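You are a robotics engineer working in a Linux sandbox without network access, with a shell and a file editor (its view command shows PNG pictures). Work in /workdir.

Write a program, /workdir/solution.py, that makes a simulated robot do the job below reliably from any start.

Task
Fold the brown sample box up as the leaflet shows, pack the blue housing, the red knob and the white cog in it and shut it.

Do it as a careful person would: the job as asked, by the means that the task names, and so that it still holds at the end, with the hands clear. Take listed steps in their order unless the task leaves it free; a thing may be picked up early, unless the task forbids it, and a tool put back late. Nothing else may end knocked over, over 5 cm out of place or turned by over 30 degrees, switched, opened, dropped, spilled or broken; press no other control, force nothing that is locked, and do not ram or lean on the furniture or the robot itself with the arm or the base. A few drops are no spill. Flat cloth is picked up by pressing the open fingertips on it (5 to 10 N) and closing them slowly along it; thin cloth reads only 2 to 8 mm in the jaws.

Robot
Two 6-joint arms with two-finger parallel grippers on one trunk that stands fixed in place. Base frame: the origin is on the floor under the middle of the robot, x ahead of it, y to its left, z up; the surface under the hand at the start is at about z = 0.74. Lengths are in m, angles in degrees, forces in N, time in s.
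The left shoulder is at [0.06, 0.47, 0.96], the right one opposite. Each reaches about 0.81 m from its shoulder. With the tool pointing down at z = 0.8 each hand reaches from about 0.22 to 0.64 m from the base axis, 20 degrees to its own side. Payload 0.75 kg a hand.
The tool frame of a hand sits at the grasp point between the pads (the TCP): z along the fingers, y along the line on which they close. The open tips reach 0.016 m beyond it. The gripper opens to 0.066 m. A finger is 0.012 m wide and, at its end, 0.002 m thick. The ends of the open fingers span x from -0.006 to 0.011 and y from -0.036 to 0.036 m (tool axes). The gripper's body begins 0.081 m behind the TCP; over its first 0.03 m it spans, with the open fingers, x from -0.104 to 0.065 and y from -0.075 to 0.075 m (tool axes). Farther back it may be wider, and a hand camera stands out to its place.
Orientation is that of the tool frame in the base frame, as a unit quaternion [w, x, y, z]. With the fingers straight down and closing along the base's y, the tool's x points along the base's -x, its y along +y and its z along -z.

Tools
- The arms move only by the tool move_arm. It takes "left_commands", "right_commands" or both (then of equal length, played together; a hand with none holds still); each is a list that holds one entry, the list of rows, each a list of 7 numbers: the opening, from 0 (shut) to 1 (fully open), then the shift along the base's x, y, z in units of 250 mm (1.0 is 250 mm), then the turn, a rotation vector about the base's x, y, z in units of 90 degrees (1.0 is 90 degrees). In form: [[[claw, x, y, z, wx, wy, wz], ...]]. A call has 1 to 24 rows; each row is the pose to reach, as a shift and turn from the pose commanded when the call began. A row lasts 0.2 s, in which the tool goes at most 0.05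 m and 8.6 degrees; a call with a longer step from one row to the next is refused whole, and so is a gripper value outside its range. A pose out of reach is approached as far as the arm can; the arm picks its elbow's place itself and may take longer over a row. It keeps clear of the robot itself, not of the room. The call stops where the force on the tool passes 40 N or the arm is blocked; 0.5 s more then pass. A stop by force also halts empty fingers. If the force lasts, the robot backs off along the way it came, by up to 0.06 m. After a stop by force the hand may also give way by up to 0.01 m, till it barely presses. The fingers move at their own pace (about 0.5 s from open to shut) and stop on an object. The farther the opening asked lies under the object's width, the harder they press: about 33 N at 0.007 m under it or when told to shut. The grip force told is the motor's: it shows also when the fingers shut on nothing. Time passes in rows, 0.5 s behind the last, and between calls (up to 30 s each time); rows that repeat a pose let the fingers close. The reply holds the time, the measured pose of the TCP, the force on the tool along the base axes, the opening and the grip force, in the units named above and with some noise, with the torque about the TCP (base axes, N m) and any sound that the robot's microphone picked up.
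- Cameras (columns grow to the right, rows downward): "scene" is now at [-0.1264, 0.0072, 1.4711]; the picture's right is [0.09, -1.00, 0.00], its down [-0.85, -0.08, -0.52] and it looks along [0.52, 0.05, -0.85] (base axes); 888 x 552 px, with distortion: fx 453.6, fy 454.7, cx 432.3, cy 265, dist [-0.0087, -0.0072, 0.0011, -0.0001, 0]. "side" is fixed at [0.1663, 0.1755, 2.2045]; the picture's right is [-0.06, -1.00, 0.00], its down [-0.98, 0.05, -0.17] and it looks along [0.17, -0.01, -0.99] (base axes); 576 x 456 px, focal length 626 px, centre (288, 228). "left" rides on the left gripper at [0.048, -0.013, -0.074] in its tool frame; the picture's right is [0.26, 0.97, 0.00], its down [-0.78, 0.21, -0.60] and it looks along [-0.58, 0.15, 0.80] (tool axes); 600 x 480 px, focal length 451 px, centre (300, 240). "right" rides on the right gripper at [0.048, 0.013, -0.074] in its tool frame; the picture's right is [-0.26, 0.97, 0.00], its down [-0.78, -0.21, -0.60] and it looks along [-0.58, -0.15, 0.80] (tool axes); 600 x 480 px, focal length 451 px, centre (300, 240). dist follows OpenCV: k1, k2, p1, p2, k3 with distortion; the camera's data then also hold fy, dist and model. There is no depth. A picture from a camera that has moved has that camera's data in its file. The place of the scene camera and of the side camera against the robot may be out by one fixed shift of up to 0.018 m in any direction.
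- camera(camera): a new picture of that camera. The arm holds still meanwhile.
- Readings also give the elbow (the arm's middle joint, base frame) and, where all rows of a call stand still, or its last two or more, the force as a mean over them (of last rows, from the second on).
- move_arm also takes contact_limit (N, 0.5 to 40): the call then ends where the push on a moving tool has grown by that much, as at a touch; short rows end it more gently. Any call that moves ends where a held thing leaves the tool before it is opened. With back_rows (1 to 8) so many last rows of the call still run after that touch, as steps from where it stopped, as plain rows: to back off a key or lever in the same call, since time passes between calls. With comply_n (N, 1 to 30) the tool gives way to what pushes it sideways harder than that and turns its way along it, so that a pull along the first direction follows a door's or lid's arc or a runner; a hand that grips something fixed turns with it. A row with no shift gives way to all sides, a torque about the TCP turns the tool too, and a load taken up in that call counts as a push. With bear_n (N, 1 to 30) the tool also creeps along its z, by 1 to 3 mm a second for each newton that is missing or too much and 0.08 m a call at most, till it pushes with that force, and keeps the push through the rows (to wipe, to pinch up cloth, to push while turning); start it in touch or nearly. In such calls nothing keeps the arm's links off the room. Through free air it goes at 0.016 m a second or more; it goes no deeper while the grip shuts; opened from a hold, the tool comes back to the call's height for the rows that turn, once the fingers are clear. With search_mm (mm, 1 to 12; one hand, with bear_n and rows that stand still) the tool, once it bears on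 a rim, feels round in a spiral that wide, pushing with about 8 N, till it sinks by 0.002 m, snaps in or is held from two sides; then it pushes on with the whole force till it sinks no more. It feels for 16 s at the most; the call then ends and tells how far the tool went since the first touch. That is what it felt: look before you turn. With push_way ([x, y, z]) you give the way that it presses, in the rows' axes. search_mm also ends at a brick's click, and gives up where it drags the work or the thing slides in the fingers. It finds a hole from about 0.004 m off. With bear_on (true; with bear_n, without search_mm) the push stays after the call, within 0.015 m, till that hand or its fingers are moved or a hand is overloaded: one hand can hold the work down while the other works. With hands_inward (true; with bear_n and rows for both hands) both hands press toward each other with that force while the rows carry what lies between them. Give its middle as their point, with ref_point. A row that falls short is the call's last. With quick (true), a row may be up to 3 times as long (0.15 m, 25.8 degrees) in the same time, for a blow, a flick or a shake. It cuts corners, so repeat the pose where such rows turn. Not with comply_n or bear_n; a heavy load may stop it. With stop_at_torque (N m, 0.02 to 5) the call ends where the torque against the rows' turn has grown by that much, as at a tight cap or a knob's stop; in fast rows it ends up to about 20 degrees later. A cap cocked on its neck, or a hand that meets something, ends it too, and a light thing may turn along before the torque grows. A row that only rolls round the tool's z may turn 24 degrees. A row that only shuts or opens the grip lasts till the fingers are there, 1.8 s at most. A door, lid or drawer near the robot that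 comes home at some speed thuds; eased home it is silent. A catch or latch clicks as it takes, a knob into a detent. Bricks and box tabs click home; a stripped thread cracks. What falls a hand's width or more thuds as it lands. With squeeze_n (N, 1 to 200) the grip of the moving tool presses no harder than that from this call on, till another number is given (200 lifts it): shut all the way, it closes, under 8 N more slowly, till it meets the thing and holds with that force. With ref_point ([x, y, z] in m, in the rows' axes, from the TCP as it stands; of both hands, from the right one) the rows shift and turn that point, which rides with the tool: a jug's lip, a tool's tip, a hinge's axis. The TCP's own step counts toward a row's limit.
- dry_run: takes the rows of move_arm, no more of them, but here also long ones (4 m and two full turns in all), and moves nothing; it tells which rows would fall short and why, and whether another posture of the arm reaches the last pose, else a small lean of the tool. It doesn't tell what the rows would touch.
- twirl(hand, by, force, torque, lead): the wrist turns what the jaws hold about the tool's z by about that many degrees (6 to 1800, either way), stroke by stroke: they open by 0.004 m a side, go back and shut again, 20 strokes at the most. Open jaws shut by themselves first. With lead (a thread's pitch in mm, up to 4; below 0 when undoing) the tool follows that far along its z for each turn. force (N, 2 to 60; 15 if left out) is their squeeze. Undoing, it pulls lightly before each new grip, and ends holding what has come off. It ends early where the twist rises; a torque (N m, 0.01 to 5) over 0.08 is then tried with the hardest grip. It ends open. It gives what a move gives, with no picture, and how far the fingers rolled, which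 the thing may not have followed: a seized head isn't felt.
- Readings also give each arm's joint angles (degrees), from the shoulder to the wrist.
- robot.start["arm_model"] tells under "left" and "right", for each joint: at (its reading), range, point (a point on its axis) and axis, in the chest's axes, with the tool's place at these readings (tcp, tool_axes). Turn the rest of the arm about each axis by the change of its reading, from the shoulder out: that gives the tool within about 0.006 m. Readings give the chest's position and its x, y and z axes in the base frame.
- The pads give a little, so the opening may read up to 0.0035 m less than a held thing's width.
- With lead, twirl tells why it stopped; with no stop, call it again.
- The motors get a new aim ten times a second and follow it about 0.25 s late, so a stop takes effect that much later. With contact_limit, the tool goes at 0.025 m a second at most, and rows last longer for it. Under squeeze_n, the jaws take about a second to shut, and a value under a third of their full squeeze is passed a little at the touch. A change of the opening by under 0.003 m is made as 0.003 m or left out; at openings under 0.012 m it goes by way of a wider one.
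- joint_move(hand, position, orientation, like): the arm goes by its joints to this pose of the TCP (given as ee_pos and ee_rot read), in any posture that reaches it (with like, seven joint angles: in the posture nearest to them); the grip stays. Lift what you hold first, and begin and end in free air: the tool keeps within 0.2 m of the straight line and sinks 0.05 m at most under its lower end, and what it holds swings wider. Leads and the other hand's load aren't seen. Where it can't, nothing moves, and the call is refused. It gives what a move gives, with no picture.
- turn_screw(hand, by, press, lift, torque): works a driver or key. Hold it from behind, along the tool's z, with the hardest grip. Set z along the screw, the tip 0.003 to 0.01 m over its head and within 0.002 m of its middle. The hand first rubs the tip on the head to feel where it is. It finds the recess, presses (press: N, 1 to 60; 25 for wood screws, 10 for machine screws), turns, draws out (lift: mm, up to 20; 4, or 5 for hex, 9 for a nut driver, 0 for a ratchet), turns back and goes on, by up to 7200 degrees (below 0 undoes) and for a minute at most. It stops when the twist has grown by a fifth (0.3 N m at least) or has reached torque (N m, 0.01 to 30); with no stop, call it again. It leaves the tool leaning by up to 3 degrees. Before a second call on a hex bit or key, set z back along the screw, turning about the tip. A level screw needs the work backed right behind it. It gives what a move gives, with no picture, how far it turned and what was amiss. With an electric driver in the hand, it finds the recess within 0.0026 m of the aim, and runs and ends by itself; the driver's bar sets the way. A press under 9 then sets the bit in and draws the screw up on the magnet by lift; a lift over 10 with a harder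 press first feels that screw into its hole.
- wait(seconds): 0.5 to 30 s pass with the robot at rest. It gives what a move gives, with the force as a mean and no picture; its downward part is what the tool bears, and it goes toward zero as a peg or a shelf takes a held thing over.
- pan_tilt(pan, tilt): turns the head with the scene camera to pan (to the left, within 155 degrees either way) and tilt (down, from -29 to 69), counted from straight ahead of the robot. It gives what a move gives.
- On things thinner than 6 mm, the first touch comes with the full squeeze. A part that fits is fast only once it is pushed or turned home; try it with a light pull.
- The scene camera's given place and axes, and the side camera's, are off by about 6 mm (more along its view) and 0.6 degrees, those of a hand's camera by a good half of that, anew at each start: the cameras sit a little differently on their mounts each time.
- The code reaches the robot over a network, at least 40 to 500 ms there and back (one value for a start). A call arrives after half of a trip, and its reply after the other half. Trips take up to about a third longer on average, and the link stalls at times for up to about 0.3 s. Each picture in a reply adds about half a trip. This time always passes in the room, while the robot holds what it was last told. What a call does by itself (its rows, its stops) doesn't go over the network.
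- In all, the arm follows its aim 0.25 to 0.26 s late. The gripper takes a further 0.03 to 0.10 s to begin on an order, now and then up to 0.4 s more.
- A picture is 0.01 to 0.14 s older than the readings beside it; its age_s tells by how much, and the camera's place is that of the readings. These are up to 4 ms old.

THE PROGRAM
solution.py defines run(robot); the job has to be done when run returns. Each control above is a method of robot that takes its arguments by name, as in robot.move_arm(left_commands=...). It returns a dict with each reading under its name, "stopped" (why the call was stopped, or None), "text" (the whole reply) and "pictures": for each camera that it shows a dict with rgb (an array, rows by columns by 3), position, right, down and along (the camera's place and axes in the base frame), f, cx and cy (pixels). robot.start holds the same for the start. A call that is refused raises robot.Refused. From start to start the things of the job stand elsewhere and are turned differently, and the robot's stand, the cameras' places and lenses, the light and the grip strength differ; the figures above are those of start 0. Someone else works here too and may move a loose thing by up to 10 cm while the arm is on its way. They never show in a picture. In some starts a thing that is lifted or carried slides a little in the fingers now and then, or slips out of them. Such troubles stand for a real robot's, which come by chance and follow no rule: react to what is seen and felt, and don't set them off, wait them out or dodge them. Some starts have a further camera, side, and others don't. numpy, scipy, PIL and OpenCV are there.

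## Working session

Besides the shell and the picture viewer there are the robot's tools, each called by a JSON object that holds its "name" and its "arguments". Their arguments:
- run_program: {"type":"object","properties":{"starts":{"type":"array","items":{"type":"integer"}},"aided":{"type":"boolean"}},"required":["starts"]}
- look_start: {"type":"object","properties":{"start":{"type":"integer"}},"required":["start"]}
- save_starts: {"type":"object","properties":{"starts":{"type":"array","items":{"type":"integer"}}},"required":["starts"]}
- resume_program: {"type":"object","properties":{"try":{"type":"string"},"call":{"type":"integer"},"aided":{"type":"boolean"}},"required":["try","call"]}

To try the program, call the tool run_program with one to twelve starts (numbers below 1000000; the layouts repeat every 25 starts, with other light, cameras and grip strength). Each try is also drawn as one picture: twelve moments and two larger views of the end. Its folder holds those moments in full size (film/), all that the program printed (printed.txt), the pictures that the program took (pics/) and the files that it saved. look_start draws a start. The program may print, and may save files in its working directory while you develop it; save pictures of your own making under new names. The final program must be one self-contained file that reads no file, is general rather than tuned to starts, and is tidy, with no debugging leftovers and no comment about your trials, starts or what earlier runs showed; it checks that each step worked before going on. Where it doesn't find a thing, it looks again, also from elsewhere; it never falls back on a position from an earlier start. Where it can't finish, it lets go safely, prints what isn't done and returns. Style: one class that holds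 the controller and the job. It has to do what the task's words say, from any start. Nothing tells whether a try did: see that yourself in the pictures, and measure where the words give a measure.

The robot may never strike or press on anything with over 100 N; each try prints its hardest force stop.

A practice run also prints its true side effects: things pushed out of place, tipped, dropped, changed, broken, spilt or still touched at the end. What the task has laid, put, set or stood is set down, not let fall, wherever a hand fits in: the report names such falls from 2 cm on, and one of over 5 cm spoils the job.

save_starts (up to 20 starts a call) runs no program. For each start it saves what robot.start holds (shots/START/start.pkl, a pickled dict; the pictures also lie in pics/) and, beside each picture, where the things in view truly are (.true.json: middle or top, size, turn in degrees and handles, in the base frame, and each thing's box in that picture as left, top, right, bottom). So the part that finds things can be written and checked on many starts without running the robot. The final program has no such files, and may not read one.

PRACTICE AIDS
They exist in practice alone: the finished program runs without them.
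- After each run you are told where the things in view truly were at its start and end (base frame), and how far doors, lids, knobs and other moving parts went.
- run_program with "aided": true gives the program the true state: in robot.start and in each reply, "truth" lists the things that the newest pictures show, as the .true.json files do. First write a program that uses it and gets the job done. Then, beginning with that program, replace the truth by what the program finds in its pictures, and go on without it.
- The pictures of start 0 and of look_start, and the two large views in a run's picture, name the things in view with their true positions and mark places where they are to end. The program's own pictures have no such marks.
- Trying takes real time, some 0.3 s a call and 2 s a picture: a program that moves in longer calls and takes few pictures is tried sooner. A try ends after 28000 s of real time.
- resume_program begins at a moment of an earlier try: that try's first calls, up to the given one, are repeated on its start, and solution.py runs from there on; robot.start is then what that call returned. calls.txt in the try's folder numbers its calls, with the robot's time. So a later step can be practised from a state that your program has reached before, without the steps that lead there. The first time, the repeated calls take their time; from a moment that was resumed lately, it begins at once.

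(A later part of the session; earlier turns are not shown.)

```bash
cd /workdir && cat src/dev.py && cat build.py && cat src/f_job.py
```

```text
import pickle, base64, time, traceback
np.set_printoptions(suppress=True,linewidth=200,precision=2)
SH={'left front ear':'lfe','right front ear':'rfe','left back ear':'lbe','right back ear':'rbe','left side':'ls','right side':'rs','front wall':'fw','wall top':'wt','inner wall':'iw','back wall':'bw','lid':'lid','left lid wing':'lw','right lid wing':'rw','lid flap':'fl'}
FULL={'housing':'blue housing','knob':'red knob','cog':'white cog'}
def say(*a): open('notes.txt','a').write(' '.join(map(str,a))+'\n')
class Tap:
    def __init__(s,r,job): s.r,s.job,s.start,s.Refused=r,job,r.start,r.Refused
    def __getattr__(s,n):
        def f(**kw):
            r=getattr(s.r,n)(**kw); s.job.tap(n,r); return r
        return f
class Stop(Exception): pass
class Dev(BoxPacker):
    def __init__(s,robot,state=None):
        s.T={}; s.calls=0; s.log=[]; s.shown={}; s.step=0; s.wrong=0; s.tap('start',robot.start); s.calls=0
        if state: s.__dict__.update(dict(nudges=0,troubles=0,prepared=True,located=True,stowed=set(),swept={})|pickle.loads(base64.b64decode(state))); s.swept=dict.fromkeys(NAMES,0)|s.swept; s.robot=Tap(robot,s); s.log=[]
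        else: BoxPacker.__init__(s,Tap(robot,s))
    def tap(s,n,r):
        s.calls+=1
        if r.get('stopped') and n!='start': say('   STOP',n,r['stopped'][:90])
        for t in r.get('truth') or []: s.T[t['name']]=t
        for l in r.get('text','').split('\n'):
            if any(k in l for k in('click','thud','sound','crack')) and n!='start': say('   SOUND',l[:150])
        s.log.append({k:v for k,v in r.items() if k!='pictures'}|{'call':s.calls,'cams':{c:{k:v for k,v in p.items() if k!='rgb'} for c,p in r.get('pictures',{}).items()},'T':dict(s.T),
          'state':pickle.dumps({k:v for k,v in s.__dict__.items() if k in('x','spread','arms','items','leaflet','table','expected')}) if n=='camera' else None})
    def true_x(s):
        x=np.zeros(17); b=s.T.get('brown sample box')
        if b: x[:3]=[*b['centre'][:2],b['yaw']*RAD]
        for n,t in s.T.items():
            if 'now' in t and n[17:] in INDEX: x[slot(n[17:])]=t['now']*RAD
        return x
    def errs(s):
        d=s.x[SHAPE]-s.true_x()
        return f"err {d[0]*1e3:.0f},{d[1]*1e3:.0f},{wrap(d[2])/RAD:.1f} "+' '.join(f'{SH[n]}{d[slot(n)]/RAD:+.0f}' for n in NAMES[1:] if abs(d[slot(n)])>4*RAD)+f' w{s.wrong:.2f}'
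    def note(s,tag=''):
        if tag=='TROUBLE': tag+=' '+re.sub(r'the force on the tool passed its limit at|the (left|right) hand was stopped in| hand','',str(sys.exc_info()[1]))[:70].split('(the read')[0]+' <'+' '.join(f.name for f in traceback.extract_tb(sys.exc_info()[2])[2:] if f.name not in('move','w'))+'>'
        b=s.T.get('brown sample box'); x=s.true_x() if b else s.x; out=[]
        for n in NAMES[1:]:
            a=x[slot(n)]/RAD
            if abs(a-s.shown.get(n,0))>1.5: out.append(f'{SH[n]}={a:.0f}'); s.shown[n]=a
        hs=[f"{h[0]}:e{','.join(f'{v:.0f}' for v in (s.pose(h)[0]-a.p)*1e3+.01)} F{','.join(f'{v:.0f}' for v in a.force+.01)} w{a.width*1e3:.0f}" for h,a in s.arms.items() if not a.parked]
        say(f"[{s.calls}] {tag}",*hs,*out,f"@{x[0]*1e3:.0f},{x[1]*1e3:.0f},{x[2]/RAD:.0f}"+(f" t{b['tilt']}" if b and b['tilt'] else ''),s.errs() if b and tag in('survey','look') else '')
    def move(s,hand,waypoints,**k):
        if sys._getframe(1).f_code.co_name not in TRACE or len(waypoints)<4: return BoxPacker.move(s,hand,waypoints,**k)
        n=len(waypoints); st=max(1,n//8); cuts=[*range(0,n,st),n]
        if 'tail' in TRACE:
            if not k.get('hold'): return BoxPacker.move(s,hand,waypoints,**k)
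            cuts=[0,*range(max(n-4,1),n+1)]
        for i,j in zip(cuts,cuts[1:]): BoxPacker.move(s,hand,waypoints[i:j],**k); s.note(f'.{j}')
    def dwell(s,t):
        s.note('peak'); BoxPacker.dwell(s,t)
    def look(s,p,*a,**k):
        ok=BoxPacker.look(s,p,*a,**k)
        if p['camera'] in HANDS and (not ok or s.wrong>.08 or VERBOSE): s.note('look')
        return ok
    def sight_item(s,n,p):
        it=BoxPacker.sight_item(s,n,p); t=s.T.get(FULL[n])
        if t and (not it or np.linalg.norm((it.centre-t['centre'])[:2])>.012): say('   item',n,p['camera'],it and ((it.centre-t['centre'])[:2]*1e3).round(),np.array(t['centre']))
        return it
    def tell(s,o): return ' '.join(f'{k[:4]}={v:.3g}' if not isinstance(v,str) else v for k,v in o.__dict__.items() if k not in('floor','spot','point','way'))
    def choose(s,*a,**k):
        o=BoxPacker.choose(s,*a,**k)
        if o and sys._getframe(1).f_code.co_name not in('plan_hold','plan','<listcomp>') and (VERBOSE or o.cost>2.5): say('   ',sys._getframe(1).f_code.co_name,s.tell(o))
        return o
    def plan(s,*a,**k):
        o,h=BoxPacker.plan(s,*a,**k)
        if sys._getframe(2).f_code.co_name!='effort' and (VERBOSE or o.cost+h.cost>4): say('   ',sys._getframe(2).f_code.co_name,s.tell(o),'|',s.tell(h))
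        return o,h
    def steps(s): return BoxPacker.steps(s)[s.step:]
    def achieve(s,station,work,done):
        n=[0]
        def w():
            n[0]+=1
            if n[0]>TRIES: raise Stop('tries')
            work()
        return BoxPacker.achieve(s,station,w,done)
    def mark(s,tag):
        s.step+=1; say(f'== {s.step} [{s.calls}] {tag}'); pickle.dump({k:v for k,v in s.__dict__.items() if k not in('robot','log')},open(f'state_{s.step}.pkl','wb'))
        if s.step>=TO: raise Stop('end')
import sys
def print(*a): say('PRINT',*a) if not str(a[0]).startswith('Trying') else 0
def run(robot):
    j=Dev(robot,STATES and STATES[min(STATES,key=lambda t:abs(t-robot.start['time_s']))])
    try:
        if j.__dict__.pop('resurvey',0): j.survey()
        j.run()
    except Stop as e: print('stop',e,'step',j.step)
    except Exception as e: print(repr(e)[:300],[(f.name,f.lineno) for f in traceback.extract_tb(e.__traceback__)][-4:]); j.note('fail')
    pickle.dump(j.log,open('log.pkl','wb'))
import sys,base64,glob,pickle,re,os
"""build.py final | TO [RUN:STEP[@CALL] ...]  (CALL = a scene camera call; resume at the printed call)"""
src=''.join(open(f).read() for f in sorted(glob.glob('src/[a-f]_*.py')))
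if sys.argv[1]=='final':
    open('solution.py','w').write(''.join(l for l in src.splitlines(True) if not re.search(r'self\.(note|mark)\(|# dev',l))); sys.exit()
states={}
for spec in sys.argv[2:]:
    run,step,call=re.match(r'(\w+):(\d+)@?(\d*)',spec).groups()
    st=pickle.load(open(f'runs/{run}/state_{step}.pkl','rb')); log=pickle.load(open(f'runs/{run}/log.pkl','rb'))
    if call:
        e=[e for e in log if e['call']==int(call)][0]; st.update(pickle.loads(e['state'])); st['calls']=int(call)-1; st['resurvey']=True
    e=[e for e in log if e['call']<=st['calls'] and 'time_s' in e][-1]
    states[e['time_s']]=base64.b64encode(pickle.dumps(st)).decode()
    print(run,'call',st['calls'],'time',e['time_s'])
open('solution.py','w').write(src+open('src/dev.py').read()+f'\nSTATES={states!r}\nVERBOSE={bool(os.environ.get("V"))}\nTRACE={os.environ.get("TRACE","").split()}\nTO={sys.argv[1]}\nTRIES={os.environ.get("TRIES",8)}\n')

    # ------------------------------------------------------------ the job

    def station(self, x, y, margin):
        """A pose for the box square to the robot: near x, y, but a margin behind the table's edge and off the leaflet."""
        way = 1 if np.cos(self.x[2]) > 0 else -1
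        pose = np.array([max(x, self.table.front + margin), y * way, np.pi / 2 * (1 - way)])
        pose[0] -= max(0.016 - self.leaflet_gap(pose), 0)
        return pose

    def make_room(self, goal):
        """Moves the items that lie in the box's way to a goal to places that it never comes near; tells if any was."""
        def gap(poses, x, centres, radius):
            balls = np.array([[*point[:2], TABLE, radius] for point in centres])
            return np.min([card_gap(panel_frames(np.r_[pose, x[ANGLES]]), balls) for pose in poses], axis=0)

        way = [self.on_way(goal, share) for share in np.linspace(0, 1, 9)]
        later, moved = way + [self.station(*station) for station in STATIONS.values()], False
        for name in ITEMS:
            if name not in self.items:
                self.search(name)
            item = self.items[name]
            if self.inside(name) or gap(way, self.x, [item.centre], item.radius)[0] > 0.025:
                continue
            spots = np.array(list(product(np.arange(self.table.front + 0.06, 0.53, 0.03),
                                          np.arange(max(self.table.right + 0.05, -0.48), 0.5, 0.03), [TABLE])))
            others = np.array([[*other.centre, other.radius] for other in self.items.values() if other is not item])
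            balls = np.c_[spots + UP * 0.05, np.full(len(spots), item.radius)]
            spare = np.minimum.reduce([gap(later, bent(self.x, {'back wall': 0, 'lid': 0}), spots, item.radius),
                                       ball_gap(balls, others) - 0.025, self.room(balls) + 0.03])
            effort = np.linalg.norm(spots - item.centre, axis=1) + 1.5 * np.abs(spots[:, 0] - 0.4) + over((0.045 - spare) * 40)
            self.transfer(name, spots[np.argsort(effort)[:6]])
            self.survey()
            moved = True
        return moved

    def effort(self, name):
        """How hard a side is to fold where the blank lies."""
        rim = on_edges(panel_frames(bent(self.x, {name: 45})))
        cramped = self.room(np.insert(rim[rim[:, 2] > TABLE + 0.02], 3, 0, axis=1)).min() < 0.005
        plans = self.plan_edge(name, lambda o, shape, back=0.0: self.at_edge(o, name, shape, 0, back), self.path([name], [153]), 7)
        return (20 * cramped - 2 * self.raised(name) + self.prised[name] / 3 + 0.6 * self.nearer(name)
                + sum(o.cost for o in plans))

    def square_up(self):
        """Nudges the flat blank until both arms can work well on one of its sides."""
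        while self.nudges < 9:
            self.make_room(self.x[POSE])
            goal = self.station(*STATIONS['flat'])
            off = np.abs(np.r_[goal[:2] - self.x[:2], wrap(goal[2] - self.x[2])])
            if (off < [0.09, 0.05, 15 * RAD]).all() or min(map(self.effort, SIDES)) < 2.8:
                return
            o = self.plan_nudge(goal)
            self.nudges += 1
            if not self.make_room(pushed(self.x[POSE], o.point, o.way, o.length)):
                self.nudge(o)
                self.survey()

    def bring(self, station):
        """Slides the box to where the arms can do the next step."""
        for _ in range(5):
            goal = self.station(*STATIONS[station])
            self.make_room(goal)
            if (np.abs(goal[:2] - self.x[:2]) < [0.011, 0.018]).all() and abs(wrap(goal[2] - self.x[2])) < 6 * RAD:
                return
            self.slide_box([name for name in SIDES if self.angle(name) > 60], goal)
            self.survey()

    def raised(self, name):
        """Whether a flap's edge is far enough off the table for a finger to get a hold on it."""
        c, way, _, _ = crease(self.x, name, 0)
        return c[2] + way[2] * FLAPS[name].length * MM > TABLE + CARD / 2 + 0.004

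    def lift(self, name, creases, angles, force):
        if not self.raised(name):
            self.prise(name, self.path(creases, angles), force * min(1 + 0.15 * self.prised[name], 1.4))
            self.survey()
        return self.raised(name)

    def fold_flap(self, name, goal, dwell, **options):
        if self.lift(name, [name], [29], 18):
            self.sweep(name, self.path([name], [goal]), dwell, **options)
            if name in SIDES + WINGS:
                self.survey()
                self.inspect(name)

    def nearer(self, name):
        return crease(self.x, name, 0)[0][0] < self.x[0]

    def upright(self, name):
        """Whether a side, an ear or a wing stands well enough; after two folds a little less will do."""
        return self.angle(name) > UPRIGHT[name] - 7 * (self.swept[name] > 1)

    def fold_side(self):
        names = [name for name in SIDES if not self.upright(name)]
        name = max(names, key=self.angle)
        if max(map(self.angle, SIDES)) < 60:
            self.square_up()
            name = min(names, key=self.effort)
        elif self.angle(name) < 60:
            self.bring('near side' if self.nearer(name) else 'far side')
        self.fold_flap(name, 163, 6)

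    def fold_front(self):
        if self.angle('front wall') > 38:
            self.roll_front()
        elif self.lift('inner wall', FRONT, (10, 7, 22), 14):
            self.raise_front()

    def raise_back(self):
        """Bends the back wall up. Where only the lid has given way, an ear lies over the wall and is folded again."""
        ear = min(BACK_EARS, key=self.angle)
        if self.angle('lid') > max(self.angle('back wall'), 12) and self.angle(ear) < 84 and self.swept[ear] < 3:
            self.fold_ear(ear)
        else:
            self.swing_lid(False)

    def pack(self, name):
        self.search(name)
        self.transfer(name, [on_panel(self.x, 'base', *ITEMS[name].place, 1.5)])
        self.stowed.add(name)

    def packed(self, name):
        return self.inside(name) and (name in self.stowed or self.troubles > 3)

    def inside(self, name):
        item = self.items.get(name)
        if item is None or self.angle(*FRONT) < 250:
            return False
        u, v, _ = (item.centre - on_panel(self.x, 'base', 0, 0)) @ rot_z(self.x[2])
        return abs(u) < 0.08 and abs(v) < 0.07

    def steps(self):
        """The steps of the job: what each does, where, how it is done and how it is known to be done."""
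        def bent_to(angle, *names):
            return lambda: self.angle(*names) > angle

        steps = [('find the box', None, self.prepare, lambda: self.prepared),
                 ('fold one side', None, self.fold_side, lambda: any(map(self.upright, SIDES))),
                 ('fold the other side', None, self.fold_side, lambda: all(map(self.upright, SIDES)))]
        steps += [(f'fold the {name}', 'front', partial(self.fold_ear, name), partial(self.upright, name)) for name in EARS]
        steps += [('lock the front wall', 'front', self.fold_front, bent_to(250, *FRONT))]
        wings = [(f'fold the {name}', 'wings', partial(self.fold_flap, name, 155, 6), partial(self.upright, name))
                 for name in WINGS]
        flap = ('fold the lid flap', 'wings', partial(self.fold_flap, 'lid flap', 108, 4, tilts=(-15, 0, -25)),
                bent_to(36, 'lid flap'))
        steps += [*wings, flap, *wings]
        steps += [('raise the back wall', 'lid', self.raise_back,
                   lambda: self.angle('back wall') > max(24, 38 - self.angle('lid')))]
        steps += [(f'pack the {name}', 'lid', partial(self.pack, name), partial(self.packed, name)) for name in ITEMS] * 2
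        return steps + [('shut the lid', 'lid', partial(self.swing_lid, True), bent_to(168, 'back wall', 'lid')),
                        ('press the lid home', None, self.press_lid, self.lid_is_level)]

    def prepare(self):
        self.read(self.robot.pan_tilt(pan=0, tilt=55))
        self.map_table(self.survey())
        for hand in HANDS:
            self.calibrate(hand)
            self.park(hand)
        self.map_table(self.survey())
        self.prepared = True

    def recover(self):
        """Puts back what is held, lets go of the box and takes the hands away."""
        if self.held and self.arms[self.held[0]].width > 0.01:
            hand = self.held[0]
            self.go(hand, self.arms[hand].p + UP * 0.03, None, 0, NONE, step=0.02, hold=1)
            self.anchor(hand)
            self.carry(*self.held)
        self.held = None
        for hand, arm in sorted(self.arms.items(), key=lambda entry: entry[1].width < 0.8 * MM):
            if not arm.parked:
                self.go(hand, arm.p + UP * 0.002, push=NONE)
                self.go(hand, opening=min(arm.width + 0.015 * (arm.width > 0.8 * MM), OPEN), hold=2)
                self.go(hand, arm.p - arm.R[:, 2] * 0.03 + UP * 0.03, step=0.015)
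        for hand in HANDS:
            self.park(hand)

    def achieve(self, station, work, done):
        """Works on a step, and looks at the outcome, until it is done or there have been too many tries."""
        self.troubles, upset = 0, False
        for _ in range(8):
            try:
                if upset:
                    self.recover()
                    self.survey()
                    upset = False
                if not done():
                    if station:
                        self.bring(station)
                    work()
                    self.survey()
                if done():
                    return True
            except (RuntimeError, self.robot.Refused) as trouble:
                print(f'Trying again: {trouble}.')
                self.note('TROUBLE')
                self.troubles, upset = self.troubles + 1, True
        return False

    def run(self):
        todo = self.steps()
        while todo and self.achieve(*todo[0][1:]):
            self.mark(todo[0][0])
            todo.pop(0)
        try:
            self.recover()
        except (RuntimeError, self.robot.Refused) as trouble:
            print(f'The hands could not be taken away: {trouble}.')
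        print('Not done: ' + ', '.join(dict.fromkeys(step[0] for step in todo)) + '.' if todo else 'The box is folded, packed and shut.')


def run(robot):
    BoxPacker(robot).run()
```

```bash
cd /workdir && cat src/e_skill.py
```

```text
    # ------------------------------------------------------------ skills

    def approach(self, hand, p, R, opening, height=0.04):
        """Hovers over a pose and corrects arm and box by the hand's camera."""
        self.travel(hand, p + UP * height, R, opening)
        self.settle(hand)
        self.loosen(POSE, [0.002, 0.002, 0.01])
        if not self.look(self.picture(hand)):
            raise RuntimeError('the box is not as it was seen')

    def holding(self, o):
        point = on_panel(self.x, o.panel, o.u, o.v, 1.5)
        R = aim(self.heading(o.hand, point) + o.turn, o.lean, o.roll)
        return tip_at(point, R), R

    def plan_hold(self, hand, states, others, spots, limit):
        """The best way for a hand to pin the box at one of some spots, clear of the other hand's work."""
        def keys(o):
            o.panel, o.u, o.v, _ = spots[o.spot]
            p, R = self.holding(o)
            return [(p, R, 0, x) for x in states] + [(p + UP * 0.04, R, 0, self.x)]

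        return self.choose(keys, lambda o: spots[o.spot][3] + abs(o.turn) / 200 + abs(o.lean - 25) / 100
                           + abs(o.roll) / 400 + 9 * (o.lean * abs(o.roll) > 2400),
                           others, 0.002, limit, hand=[hand], spot=range(len(spots)),
                           turn=(0, 20, -20, 40, -40, 60, -60), lean=(15, 25, 35, 45), roll=(0, 45, -45, 90, -90))

    def plan(self, keys, dislike, spots, push=NONE, **choices):
        """The best way for one hand to do some work with a push, and for the other to pin the box meanwhile."""
        ways = [self.choose(keys, dislike, hand=[hand], side=[side], **choices) for hand in HANDS for side in (1, -1)]
        best, least = None, np.inf
        for o in sorted(ways, key=lambda o: o.cost):
            if o.cost > least - 0.3:
                break
            arm, work = self.arms[o.hand], keys(o)
            joints = [inverse(arm, p, R) for p, R, *_ in work] * bool(push.any())
            sent = [(*forward(arm, q + yielding(arm, q, push) * (1.1 + 0.15 * self.troubles)), OPEN) for q in joints]
            hold = self.plan_hold(OTHER[o.hand], [key[3] for key in work], self.balls(o.hand, work + sent), spots(o),
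                                  least - o.cost)
            if hold:
                best, least = (o, hold), o.cost + hold.cost
        return best

    def spots(self, panel, us, vs, near):
        """Places to pin a panel at, each with a dislike that grows with its distance from a point of the blank."""
        return [(panel, u, v, np.hypot(u - near[0], v - near[1]) / 125) for u in us for v in vs]

    def press(self, hand, p, R, force):
        self.arms[hand].at = np.array([0, 0, TIP])
        p = p + UP * self.touch_down(hand, p, R)
        ramp = np.linspace((0.002, 9), (0, force - min(self.troubles, 3)), 3)
        self.move(hand, [(p + UP * height, R, None, -UP * part) for height, part in ramp], hold=1)
        self.note('held')

    def hold_down(self, o, force=14):
        """Pins the box to the table with shut fingers."""
        hand = o.hand
        self.park(OTHER[hand])
        self.approach(hand, *self.holding(o), 0)
        self.press(hand, *self.holding(o), force)
        self.arms[hand].way[:] = 0
        self.go(hand)

    def let_go(self, hand):
        self.move(hand, [(None, None, None, NONE), (self.arms[hand].p + UP * 0.05,)], step=0.02)

    def at_edge(self, o, name, shape, tilt, back=0.0, deep=1.0):
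        """The pose and the push with which one open finger bears on a flap's edge or, past upright, on its face."""
        x = bent(self.x, shape)
        c, way, normal, axis = crease(x, name, o.along)
        out = np.cross(UP, axis)
        slope = (np.arctan2(way[2], way @ out) / RAD + 90) % 360 - 90
        R, down = across(out, axis, o.side, o.lean, tilt), -rot(axis * tilt * RAD) @ UP
        edge = c + way * FLAPS[name].length * MM + normal * CARD / 2
        depth = np.interp(slope - tilt, [36, 58, 72, 90, 150], [0.006, 0.014, 0.02, 0.02, 0.014]) * deep
        if slope <= 90 + tilt:
            point = edge + down * min(depth, (edge[2] - TABLE) / -down[2])
            push = np.cross(axis, down) * -np.interp(slope - tilt, [35, 60, 90], [10, 6, 3])
        else:
            point, push = edge - way * depth, -normal * np.interp(slope, [90, 155], [3, 9])
        if back:
            point = point + out * (back + max((edge - point) @ out, 0))
        return tip_at(point + UP * o.floor, R, o.side * OPEN / 2), R, OPEN, push, x

    def plan_edge(self, name, pose, shapes, force, **choices):
        flap = FLAPS[name]
        edges = {along: crease(bent(self.x, {name: 0}), name, along) for along in flap.spots}
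        overhang = {along: (c + way * flap.length * MM)[0] < self.table.front + 0.01 for along, (c, way, *_) in edges.items()}

        def keys(o):
            poses = [pose(o, shape) for shape in shapes[::-3]] + [pose(o, shapes[0], 0.01)]
            return [(p, R, width, x) for p, R, width, _, x in poses]

        def dislike(o):
            return (abs(abs(o.lean) - 10) / 40 + 6 * overhang[o.along]
                    + (flap.spots.index(o.along) - max(self.prised[name] - 1, 0)) % len(flap.spots) / 20
                    + sum(values.index(getattr(o, key)) / 4 for key, values in choices.items()))

        def spots(o):
            (panel, us, vs), axis = flap.hold, np.abs(PANELS[name][3])
            return [(panel, u, v, np.linalg.norm((np.array([u, v]) - PANELS[name][2]) * axis[::-1]) / 200
                     + ((axis @ [u, v] - o.along) * force / 550) ** 2) for u in us for v in vs]

        return self.plan(keys, dislike, spots, -edges[flap.spots[0]][1] * force, along=flap.spots, floor=[0.0],
                         lean=(0, 8, -8, 15, -15, 25, -25, 35, -35), **choices)

    def reach_edge(self, name, pose, shapes, force, **choices):
        """Pins the box with one hand and brings a finger of the other to a flap's edge."""
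        o, hold = self.plan_edge(name, pose, shapes, force, **choices)
        hand, arm = o.hand, self.arms[o.hand]
        self.hold_down(hold, 20 if force > 10 else 17)
        self.approach(hand, *pose(o, shapes[0], 0.01)[:3])
        p, R = pose(o, shapes[0], 0.01)[:2]
        arm.at, height = np.array([0, o.side * OPEN / 2, TIP]), p[2] - tip_at(UP * TABLE, R, o.side * OPEN / 2)[2]
        if height < 0.02:
            o.floor = self.touch_down(hand, p - UP * height, R)
        else:
            self.go(hand, p, R, step=0.02, hold=1)
            self.settle(hand)
        return o

    def prise(self, name, shapes, force):
        """Bends a flat flap off the table: a finger presses so hard on its edge that friction lifts it."""
        def pose(o, shape, back=0.0):
            return self.at_edge(o, name, shape, o.ramp, back, 0)

        o = self.reach_edge(name, pose, shapes, force, ramp=(-12, -7))
        hand, inward = o.hand, np.cross(crease(self.x, name, 0)[3], UP)
        self.expected = {crease: (0, angle * 0.4, angle + 6) for crease, angle in shapes[-1].items()}
        self.prised[name] += 1
        self.go(OTHER[hand], push=-UP * 20 - inward * force / 3)
        self.move(hand, [(*pose(o, shapes[0], 0.01)[:3], inward * 5 - UP * 4), pose(o, shapes[0])[:3]], step=0.003, hold=2)
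        self.note('at edge')
        self.move(hand, [(None, None, None, inward * force * share - UP * 4) for share in (0.5, 0.75, 1)], hold=1)
        self.note('pressed')
        self.move(hand, [(*pose(o, shape)[:3], inward * force + UP) for shape in shapes], hold=1)
        self.note('prised')
        self.move(hand, [(None, None, None, NONE), pose(o, shapes[-1], 0.012)[:3]])
        self.withdraw(hand)

    def sweep(self, name, shapes, dwell, strength=1.0, ramps=(-14, -7), tilts=(0,)):
        """Carries a raised flap's edge through some shapes with one finger."""
        def pose(o, shape, back=0.0, force=strength):
            tilt = np.interp(sum(shape.values()), [28, 70], [o.ramp, o.tilt])
            p, R, width, push, x = self.at_edge(o, name, shape, tilt, back)
            return p, R, width, push * force, x

        o = self.reach_edge(name, pose, shapes, 7, ramp=ramps, tilt=tilts)
        self.expected = {crease: (0, max(set_angle(angle), self.angle(crease)), max(angle * 0.8, 45))
                         for crease, angle in shapes[-1].items()}
        if FLAPS[name] is SIDE:
            self.expected.update({ear: (-45, -36, -8) for ear in EARS if PANELS[ear][0] == name and self.angle(ear) < 5})
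        self.go(o.hand, *pose(o, shapes[0], force=0)[:4], step=0.004)
        self.swept[name] += 1
        done = [shape for shape in shapes if sum(shape.values()) < 142]
        self.move(o.hand, [pose(o, shape)[:4] for shape in done], hold=1)
        for shape in self.path([name], [shapes[-1][name]], start=[done[-1][name]], step=4)[1:] * (len(done) < len(shapes)):
            if np.linalg.norm(self.arms[o.hand].force) > 30:
                break
            done.append(shape)
            self.go(o.hand, *pose(o, shape)[:4], hold=1)
        self.dwell(dwell)
        back = [shape for shape in done[::-1] if sum(shape.values()) > 0.45 * sum(shapes[-1].values())]
        self.move(o.hand, [pose(o, shape, force=0)[:4] for shape in back] + [pose(o, back[-1], 0.012, 0)[:4]])
        self.withdraw(o.hand)

    def withdraw(self, hand):
        self.rise(hand, 0.06)
        self.park(hand)
        self.let_go(OTHER[hand])

    def dwell(self, seconds):
        """Keeps a fold pressed, so that its crease sets."""
        while seconds > 0:
            self.read(self.robot.wait(seconds=float(np.clip(seconds, 0.5, 30))))
            seconds -= 30

    def path(self, names, *stages, start=None, step=7):
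        """Shapes that lead from the present angles of some creases through stages, in small steps."""
        stages, shapes = np.array([start or [self.angle(name) for name in names], *stages], float), []
        for a, b in zip(stages, stages[1:]):
            shapes += list(np.linspace(a, b, int(np.abs(b - a).sum() / step) + 2)[bool(shapes):])
        return [dict(zip(names, shape)) for shape in shapes]

    def fold_ear(self, name):
        """Gathers an ear between the jaws, takes it by its faces and turns it about its crease."""
        side, splayed = PANELS[name][0], self.angle(name) < 10
        angles = np.linspace(max(self.angle(name), 15), 152 if name in BACK_EARS else 148, 20)

        def pose(o, angle, wide=False):
            x = bent(self.x, {name: angle, side: np.interp(angle, [20, 80], [self.angle(side), 92])})
            c, way, normal, _ = crease(x, name, -110 if 'left' in name else 110)
            slant = np.tan(o.lean * RAD)
            R = frame(-crease(x, side, 0)[1] - way * slant, normal * o.side)
            point = c + way * (0.042 - 0.017 * slant) + (normal * 0.024 - way * 0.02) * (wide and splayed)
            return point - R[:, 2] * TIP, R, OPEN if wide else 0.004, x

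        def keys(o):
            return [pose(o, angle) for angle in angles[::-3]] + [pose(o, angles[0], True)]

        spots = self.spots('base', (-40, 0, 40), np.array([0, 30, 60, 108]) * -np.sign(PANELS[name][2][1]), (0, 0))
        o, hold = self.plan(keys, lambda o: abs(o.lean) / 40, lambda o: spots, lean=(0, 10, -10, 20, -20, 30))
        hand = o.hand
        self.hold_down(hold, 15)
        self.approach(hand, *pose(o, angles[0], True)[:3], 0.06)
        self.go(hand, *pose(o, angles[0], True)[:2], step=0.02, hold=1)
        self.settle(hand)
        self.expected = {name: (min(self.angle(name), 0) - 5, self.angle(name), 60)}
        self.go(hand, *pose(o, angles[0])[:2], 0.012, step=0.006)
        self.clamp(hand, 25, name)
        self.expected = {name: (-45, 85, 100)}
        self.swept[name] += 1
        self.move(hand, [pose(o, angle)[:2] for angle in angles[1:]], hold=1)
        self.dwell(6)
        self.move(hand, [pose(o, angle)[:2] for angle in angles[::-1] if angle > 84])
        self.go(hand, opening=0.024, hold=2)
        self.withdraw(hand)

    def clamp(self, hand, force, name):
        self.go(hand, opening=0, hold=5, squeeze_n=force)
        self.note('clamped')
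        if self.arms[hand].width < 0.8 * MM:
            raise RuntimeError(f'the {name} was not caught')

    def raise_front(self):
        _, top, inner = [self.angle(name) for name in FRONT]
        shapes = self.path(FRONT, (15, top + 5, inner + 5), (92, top + 7, inner + 7))
        self.sweep('inner wall', shapes, 4, 0.4, (-45, -35), (-45, -35, -25))

    def roll_front(self):
        """With one finger behind the front wall and one on the inner wall, rolls the wall over and clicks it home."""
        wall, top = self.angle('front wall'), self.angle('wall top', 'inner wall')
        lever = np.interp(top, [40, 90], [42, 36])
        stages = between([(wall - 8, top - 5, lever - 2, -58), (62, max(top, 40), lever, -58), (68, max(top, 70), lever, -52),
                          (70, max(top, 92), lever, -38), (80, 100, lever, -26), (90, 110, lever, -10), (90, 135, 41, 5),
                          (90, 150, 42, 10), (90, 157, 47, 8)], 2)
        pinches = (90, 164, 46, 6), (90, 172, 44, 2), (90, 180, 42, -3), (90, 180, 44, 3), (90, 180, 45, 8), (90, 180, 46, 13)

        def pose(o, stage):
            wall, top, radius, tilt = stage
            x = bent(self.x, dict(zip(FRONT, (wall, min(top * 0.65, 90), top - min(top * 0.65, 90)))))
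            c, way, normal, axis = crease(x, 'inner wall', o.along)
            tip, R = c + way * radius * MM + normal * CARD / 2, across(np.cross(UP, axis), axis, o.side, o.lean, tilt)
            c, way, normal, _ = crease(x, 'front wall', o.along)
            corner, closing = c + way * 0.053 + normal * CARD / 2 - tip, R[:, 1] * o.side
            width = min(max(corner @ closing, corner @ normal / max(closing @ normal, 0.1)), OPEN)
            return tip_at(tip, R, -o.side * width / 2), R, width, x

        def keys(o):
            return [pose(o, stage) for stage in stages[::3]]

        o, hold = self.plan(keys, lambda o: abs(o.along) / 100 + abs(o.lean) / 30,
                            lambda o: self.spots('base', (-30, 0, 30), (10, 35, 55), (0, 10)), along=(0, 15, -15),
                            lean=(0, 10, -10, 20, -20))
        hand = o.hand
        self.hold_down(hold)
        p, R, width, _ = pose(o, stages[0])
        self.approach(hand, p - R[:, 2] * 0.03, R, width, 0)
        self.go(hand, *pose(o, stages[0])[:3], step=0.02, hold=1)
        self.settle(hand)
        self.expected, self.clicked = dict(zip(FRONT, ((40, 80, 90), (0, 56, 90), (0, 35, 100)))), False
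        self.move(hand, [(*pose(o, stage)[:3], -UP * np.interp(stage[1], [100, 130, 150, 157], [0, 3, 4, 7])) for stage in stages],
                  step=0.008, turn=5, hold=1)
        self.note('roll')
        for stage in pinches:
            self.go(hand, *pose(o, stage)[:2], 0, NONE, turn=3, hold=3, squeeze_n=200)
            self.note('pinch')
            if self.clicked and stage[1] == 180:
                self.expected = {}
< truncated lines 271-365 >
...      + [(*pose(o, back), 0.022, work[-1][3]) for back in (0, 0.03, 0.07)])

        o = self.choose(keys, lambda o: abs(o.along) / 300 + abs(o.lean) / 100 + o.height * 20, self.balls(OTHER[hand], work),
                        hand=[hand], along=(-55, -45, -30, 30, 45, 55), side=(1, -1), height=(0.024, 0.032),
                        lean=(30, -30, 40, -40, 48, -48, 55, -55))
        self.approach(hand, *pose(o, 0.06), 0.04, 0)
        self.go(hand, *pose(o), step=0.02, hold=1)
        self.settle(hand)
        self.clamp(hand, 25, 'front wall')

    def back_off(self, hand, opening, distance, park=True):
        arm = self.arms[hand]
        self.go(hand, opening=opening, hold=2)
        self.go(hand, arm.p - arm.R[:, 2] * distance, push=NONE, step=0.025)
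        if park:
            self.park(hand)

    def raise_lid(self):
        """Takes the lid by its flap and bends it up far enough for a finger to get under it."""
        start, flap = np.array([self.angle('back wall'), self.angle('lid')]), self.angle('lid flap')

        def pose(o, t):
            wall, lid = start + ((o.goal, 14) - start) * t
            x = bent(self.x, {'back wall': wall, 'lid': lid, 'lid flap': flap - 14 * t})
            c, way, _, axis = crease(x, 'lid flap', o.along)
            R = across(np.cross(UP, axis), axis, o.side, o.lean, wall + lid + flap - 14 * t - 90)
            return tip_at(c + way * 0.02, R), R, 0.004, x

        def keys(o):
            return [pose(o, t) for t in (0, 0.5, 1)]

        o = self.choose(keys, lambda o: abs(o.along) / 100 + abs(o.lean) / 40 + (56 - o.goal) / 6, hand=HANDS,
                        along=(0, 25, -25), side=(1, -1), lean=(0, 15, -15, 30, -30), goal=(56, 50, 44))
        hand = o.hand
        self.park(hand)
        self.grip_front(OTHER[hand], keys(o))
        p, R = pose(o, 0)[:2]
        self.approach(hand, p - R[:, 2] * 0.05, R, 0.03, 0)
        self.go(hand, *pose(o, 0)[:2], step=0.02, hold=1)
        self.settle(hand)
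        self.clamp(hand, 15, 'lid flap')
        self.expected = {'back wall': (0, set_angle(o.goal - 5), 42), 'lid': (-6, 0, 12)}
        self.move(hand, [pose(o, t)[:2] for t in np.linspace(0, 1, 13)[1:]], hold=1)
        self.dwell(5)
        self.move(hand, [pose(o, t)[:2] for t in np.linspace(1, 0.4, 7)[1:]])
        self.x = pose(o, 0.4)[3]
        self.back_off(hand, 0.03, 0.05)
        self.back_off(OTHER[hand], 0.022, 0.08)
        self.x = bent(self.x, {'lid flap': flap})

    def pin_front(self, hand, work):
        """Presses both open fingertips on the front wall's top from before it, clear of the lid's way."""
        def pose(o):
            R = aim(self.x[2] / RAD + 90, o.lean)
            return tip_at(on_panel(self.x, 'base', 0, -71, 53.5), R), R

        o = self.choose(lambda o: [(*pose(o), 0.05, key[3]) for key in work], lambda o: abs(o.lean - 55) / 40,
                        self.balls(OTHER[hand], work), hand=[hand], lean=(45, 50, 55, 60))
        self.approach(hand, *pose(o), 0.05, 0.03)
        self.press(hand, *pose(o), 12)
        self.note('pinned')

    def on_lid(self, o, stage):
        """The pose in which shut fingertips bear on the lid from behind, or at a radius below zero on the back wall."""
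        wall, lid, radius, lean = stage
        x = bent(self.x, {'back wall': wall, 'lid': lid})
        c, way, normal, _ = crease(bent(x, {'lid': lid * (radius > 0)}), 'lid', 0)
        R = aim(self.x[2] / RAD - 90 + o.turn, lean, o.roll)
        return c + way * radius * MM + normal * 0.004 - R[:, 2] * TIP, R, 0, x

    def swing_lid(self, shut):
        """One hand holds the front wall while the other pushes the lid up from behind: upright, or on over the box."""
        wall, lid = self.angle('back wall'), self.angle('lid')
        if wall + lid < 16:
            return self.raise_lid()
        if lid < 30 or wall < 25:
            route = [(wall - 3, lid - 5, 130, 55), (40, 14, 135, 55), (70, 18, 130, 55), (90, 22, 125, 50)]
            route = route[:1] + [(a, max(b, lid + 4), *rest) for a, b, *rest in route[1:] if a > wall + 5]
            route += [(90, 46, 122, 45)] * shut
        else:
            route = [(wall - 5, lid, -5, 55), (91, lid, -9, 55), (91, lid, -1, 55), (90, lid + 6, 30, 50)]
        stages = between(route + [(90, 66, 112, 40)] * shut, 3)
        o = self.choose(lambda o: [self.on_lid(o, stage) for stage in stages[::3]],
                        lambda o: abs(o.turn) / 40 + abs(o.roll) / 200, hand=HANDS, turn=(0, 15, -15, 30, -30),
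                        roll=(0, 45, -45, 90, -90))
        hand, holder = o.hand, OTHER[o.hand]
        self.park(hand)
        (self.pin_front if shut else self.grip_front)(holder, [self.on_lid(o, stage) for stage in stages[::3]])
        self.expected = {'back wall': (0, 50, 90), 'lid': (0, 40 if shut else 6, 90)}
        p, R = self.on_lid(o, stages[0])[:2]
        self.travel(hand, p + rot_z(self.x[2]) @ [0, 0.06, 0], R, 0)
        self.settle(hand)
        self.go(hand, p, step=0.02, hold=1)
        self.move(hand, [self.on_lid(o, stage)[:2] for stage in stages[1:]], step=0.016, hold=1)
        self.note('lid')
        if shut:
            self.assume({'back wall': 90}, 1.5)
            self.assume({'lid': 64, 'lid flap': self.angle('lid flap')}, 5)
            self.go(holder, push=NONE)
            self.go(holder, self.arms[holder].p + rot_z(self.x[2]) @ [0, -0.01, 0.007], step=0.004)
            self.back_off(holder, 0.05, 0.06, False)
            self.tuck_flap(holder)
        else:
            self.dwell(5)
            self.move(hand, [self.on_lid(o, stage)[:2] for stage in stages[:0:-1] if stage[0] > 35], step=0.02)
            self.x = bent(self.x, {'back wall': 50, 'lid': 6})
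            self.back_off(hand, 0, 0.04)
            self.back_off(holder, 0.022, 0.08)

    def tuck_flap(self, hand):
        """Takes the lid over, one finger on it and one on its flap, and tucks that in while the other hand backs the box."""
        backer, ahead, rest, lid = OTHER[hand], self.x[2] / RAD - 90, self.angle('lid flap'), self.angle('lid')

        def straddle(o, lid, flap, radius, width=0.052, lift=0.0):
            x = bent(self.x, {'back wall': 90, 'lid': lid, 'lid flap': flap})
            c, way, normal, axis = crease(x, 'lid flap', 0)
            _, along, top, _ = crease(x, 'lid', 0)
            tip = c + way * radius * MM + normal * CARD / 2
            depth = (c - tip) @ top + CARD / 2
            R = rot(axis * (np.arcsin(depth / width) + lift * RAD)) @ frame(-top, -along * o.side)
            return tip_at(tip, R, -o.side * width / 2), R, width, x

        def pressing(o, lid):
            x = bent(self.x, {'back wall': 90, 'lid': lid, 'lid flap': 92})
            R = aim(ahead, 3, 90 * -o.side)
            return tip_at(on_panel(x, 'lid', 0, 240, -1.5), R, o.side * OPEN / 2), R, OPEN, x

        def backing(o, back=0.0):
            R = aim(ahead, o.lean, o.roll)
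            return on_panel(self.x, 'base', 0, 85 + back, 41) - R @ [0.001, 0, TIP], R, 0, self.x

        o = self.choose(lambda o: [straddle(o, lid, rest, 26, lift=35), straddle(o, 78, 101, 26), pressing(o, 90)],
                        lambda o: 0, hand=[hand], side=(1, -1))
        b = self.choose(lambda b: [backing(b)], lambda b: abs(b.lean - 55) / 40, self.balls(hand, [pressing(o, 90)]),
                        hand=[backer], lean=(45, 55, 65), roll=(90, -90, 0))
        self.loosen(POSE, [0.003, 0.003, 0.02])
        self.approach(hand, on_panel(self.x, 'base', 0, -175, 80), straddle(o, 78, 101, 26)[1], 0.052, 0)
        p, R, width, _ = straddle(o, self.angle('lid'), self.angle('lid flap'), 26, lift=35)
        self.approach(hand, p - R[:, 2] * 0.03, R, width, 0)
        rest, lid = self.angle('lid flap'), self.angle('back wall', 'lid') - 90
        p, R = straddle(o, lid, rest, 26, lift=35)[:2]
        self.go(hand, p + UP * 0.007, R, step=0.015, hold=1)
        self.settle(hand)
        self.go(hand, *straddle(o, lid + 2, rest + 5, 26, lift=30)[:3], step=0.004, hold=1)
        self.rise(backer, 0.03, step=0.01)
        self.approach(backer, *backing(b, 30)[:3], 0)
        self.go(backer, *backing(b, 8)[:3], step=0.012, hold=1)
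        self.settle(backer)
        self.go(backer, *backing(b)[:3], step=0.004, hold=1)
        self.note('backed')
        self.go(hand, *straddle(o, lid + 2, rest + 5, 26)[:3], hold=1)

        def tuck(*stages):
            for lid, flap, radius in stages:
                p, R, _, x = straddle(o, lid, flap, radius)
                push = -crease(x, 'lid flap', 0)[2] * np.interp(flap, [rest, 100], [0, 5.5])
                self.go(hand, p, R, None, push, step=0.005, hold=1)
                self.go(backer, push=-push * [0.8, 0.8, 0])
                self.note('tuck')

        tuck((67, 80, 28), (67, 95, 30))
        for more in 0, 7, 14:
            tuck((68, 110 + more, 31), (74, 108 + more, 31), (79, 102 + more, 25))
            if self.lag(hand) < 0.0078:
                break
        tuck((83, 94, 17), (86, 90, 10))
        self.go(backer, push=NONE)
        self.go(hand, *pressing(o, 87)[:3], -UP * 2, step=0.005, hold=2)
        self.note('eased')
        self.go(hand, *pressing(o, 90)[:3], -UP * 5, step=0.005, hold=2)
        self.x = bent(pressing(o, 90)[3], {'lid flap': 88})
        self.expected = {'back wall': (41, 50, 90), 'lid': (23, 50, 96), 'lid flap': (28, 55, 95)}
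        self.dwell(30)
        self.let_go(hand)
        self.note('free')
        self.back_off(backer, 0, 0.04)
        self.park(hand)

    def press_lid(self):
        """Presses a lid that is tucked in, but stands proud, down between the walls."""
        def pose(o):
            point = on_panel(self.x, 'base', 0, -25, 52)
            R = aim(self.heading(o.hand, point), o.lean)
            return tip_at(point, R), R, 0.04

        o = self.choose(lambda o: [(*pose(o), self.x)], lambda o: o.lean / 40, hand=HANDS, lean=(0, 15, 30))
        self.approach(o.hand, *pose(o), 0.06)
        self.move(o.hand, [pose(o), (None, None, None, -UP * 6)], step=0.008, hold=2)
        self.dwell(60)
        self.let_go(o.hand)

    def transfer(self, name, spots):
        """Picks an item up and sets it down on the best of some spots, carrying it as low as can be."""
        item, oblong = self.items.pop(name), name == 'housing'

        def pose(o, spot=None, height=ITEMS[name].grip):
            point = np.r_[item.centre[:2], self.floor(item.centre)] if spot is None else spot
            ahead = self.heading(o.hand, point)
            if spot is None and oblong:
                ahead += (item.yaw / RAD - ahead + 90) % 180 - 90
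            R = aim(ahead + (o.turn if spot is None else o.spin), o.lean)
            p = point - R[:, 2] * 0.007
            p[2] = tip_at(point + UP * height, R)[2]
            return p, R

        o = self.choose(lambda o: [(*pose(o), OPEN, self.x), (*pose(o, spots[o.spot]), ITEMS[name].width + 0.01, self.x)],
                        lambda o: o.spot / 10 + abs(o.turn) / 200 + abs(o.spin) / 200 + abs(o.lean) / 40, touching=0.004,
                        hand=HANDS, spot=range(len(spots)), turn=(0, 180) if oblong else (0, 30, -30, 60, -60, 90, -90),
                        spin=(0, 20, -20, 40, -40, 65, -65, 90, -90), lean=(0, 10, -10, 20, -20, 30, 40))
        hand, arm, planned = o.hand, self.arms[o.hand], item
        self.items[name], (p, R) = item, pose(o)
        self.park(OTHER[hand])
        self.travel(hand, p + R @ [0.025, 0, -0.065], R, OPEN)
        self.settle(hand)
        picture = self.picture(hand)
        item, eye = self.sight_item(name, picture), self.viewpoint(picture)[0]
        if not item or np.linalg.norm(item.centre - planned.centre) > 0.03:
            del self.items[name]
            raise RuntimeError(f'the {name} is not where it was seen')
        p, R = min((pose(SimpleNamespace(**{**vars(o), 'turn': o.turn + turn}), None, 0) for turn in (0, 180)),
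                   key=lambda grasp: np.linalg.norm(rotvec(grasp[1] @ R.T)))
        self.go(hand, p - R[:, 2] * 0.035, R, step=0.02, hold=1)
        self.settle(hand)
        floor = self.feel_floor(hand, p)
        if floor > 0.009:
            raise RuntimeError(f'a finger came down on the {name}')
        p, parallax = p + UP * (floor + ITEMS[name].grip), (item.centre - eye) / (item.centre - eye)[2] - UP
        self.move(hand, [(p, None, None, NONE), (p + parallax * np.clip(floor, -0.005, 0.003),)], hold=1)
        self.go(hand, opening=0, hold=5, squeeze_n=20)
        self.note('gripped')
        if arm.width < 0.01:
            raise RuntimeError(f'the {name} was not caught')
        self.held = hand, item.radius, arm.p, arm.R
        del self.items[name]
        self.carry(hand, item.radius, *pose(o, spots[o.spot]), 0.018)
        item.centre = spots[o.spot] + UP * 0.01
        self.items[name] = item
        self.sight_item(name, self.picture(hand))

    def carry(self, hand, radius, goal, axes, tolerance=np.inf):
        """Takes a held item to a pose, as low as things allow, and lets go once it rests there."""
        arm, frames = self.arms[hand], panel_frames(self.x)
        start, swing = np.r_[arm.p[:2], min(arm.p[2], goal[2] + 0.005)], rotvec(axes @ arm.R.T)
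        ring = np.array([[np.cos(a), np.sin(a), 0, 0] for a in np.arange(10) * np.pi / 5] + [[0] * 4]) * radius
        route, heights = [], []
        for t in np.linspace(0, 1, int(np.linalg.norm(goal - start) / 0.015) + 3):
            p, R = start + (goal - start) * t, rot(swing * t) @ arm.R
            balls = np.vstack([hand_balls(arm, p, R, arm.width), ring + [*(p + R[:, 2] * 0.007)[:2], TABLE, 0]])
            route.append((p, R))
            tight = [h for h in np.arange(0.008, 0.26, 0.006) if card_gap(frames, balls + [0, 0, h, 0]).min() < 0.01]
            free = [h for h in np.arange(0.014, 0.12, 0.006) if self.room(balls + [0, 0, h, 0]).min() > 0.008]
            heights.append(max(1.12 * max(tight, default=0) + 0.004, min(free, default=0.06)))
        heights = [max(heights[max(0, i - 1):i + 2]) for i in range(len(heights))]
        self.move(hand, [(p + UP * h, R) for (p, R), h in zip(route, heights)], step=0.025, hold=1, loose=False)
        self.settle(hand)
        self.go(hand, goal + UP * 0.008, step=0.012, hold=1, loose=False)
        if arm.width < 0.01:
            raise RuntimeError('the item slipped from the fingers')
        height = self.feel_floor(hand, goal)
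        if height > tolerance:
            raise RuntimeError('the item came down on something')
        self.go(hand, goal + UP * (height + MM), push=NONE, hold=1)
        self.note('set down')
        self.go(hand, opening=min(OPEN, arm.width + 0.01), hold=2)
        self.held = None
        self.rise(hand, 0.07, step=0.025)

    def floor(self, point):
        """The height of what lies under a point: the table, or the box's bottom."""
        return TABLE + CARD * (card_gap(panel_frames(self.x), np.array([[*point[:2], TABLE, 0]]))[0] < MM)
```

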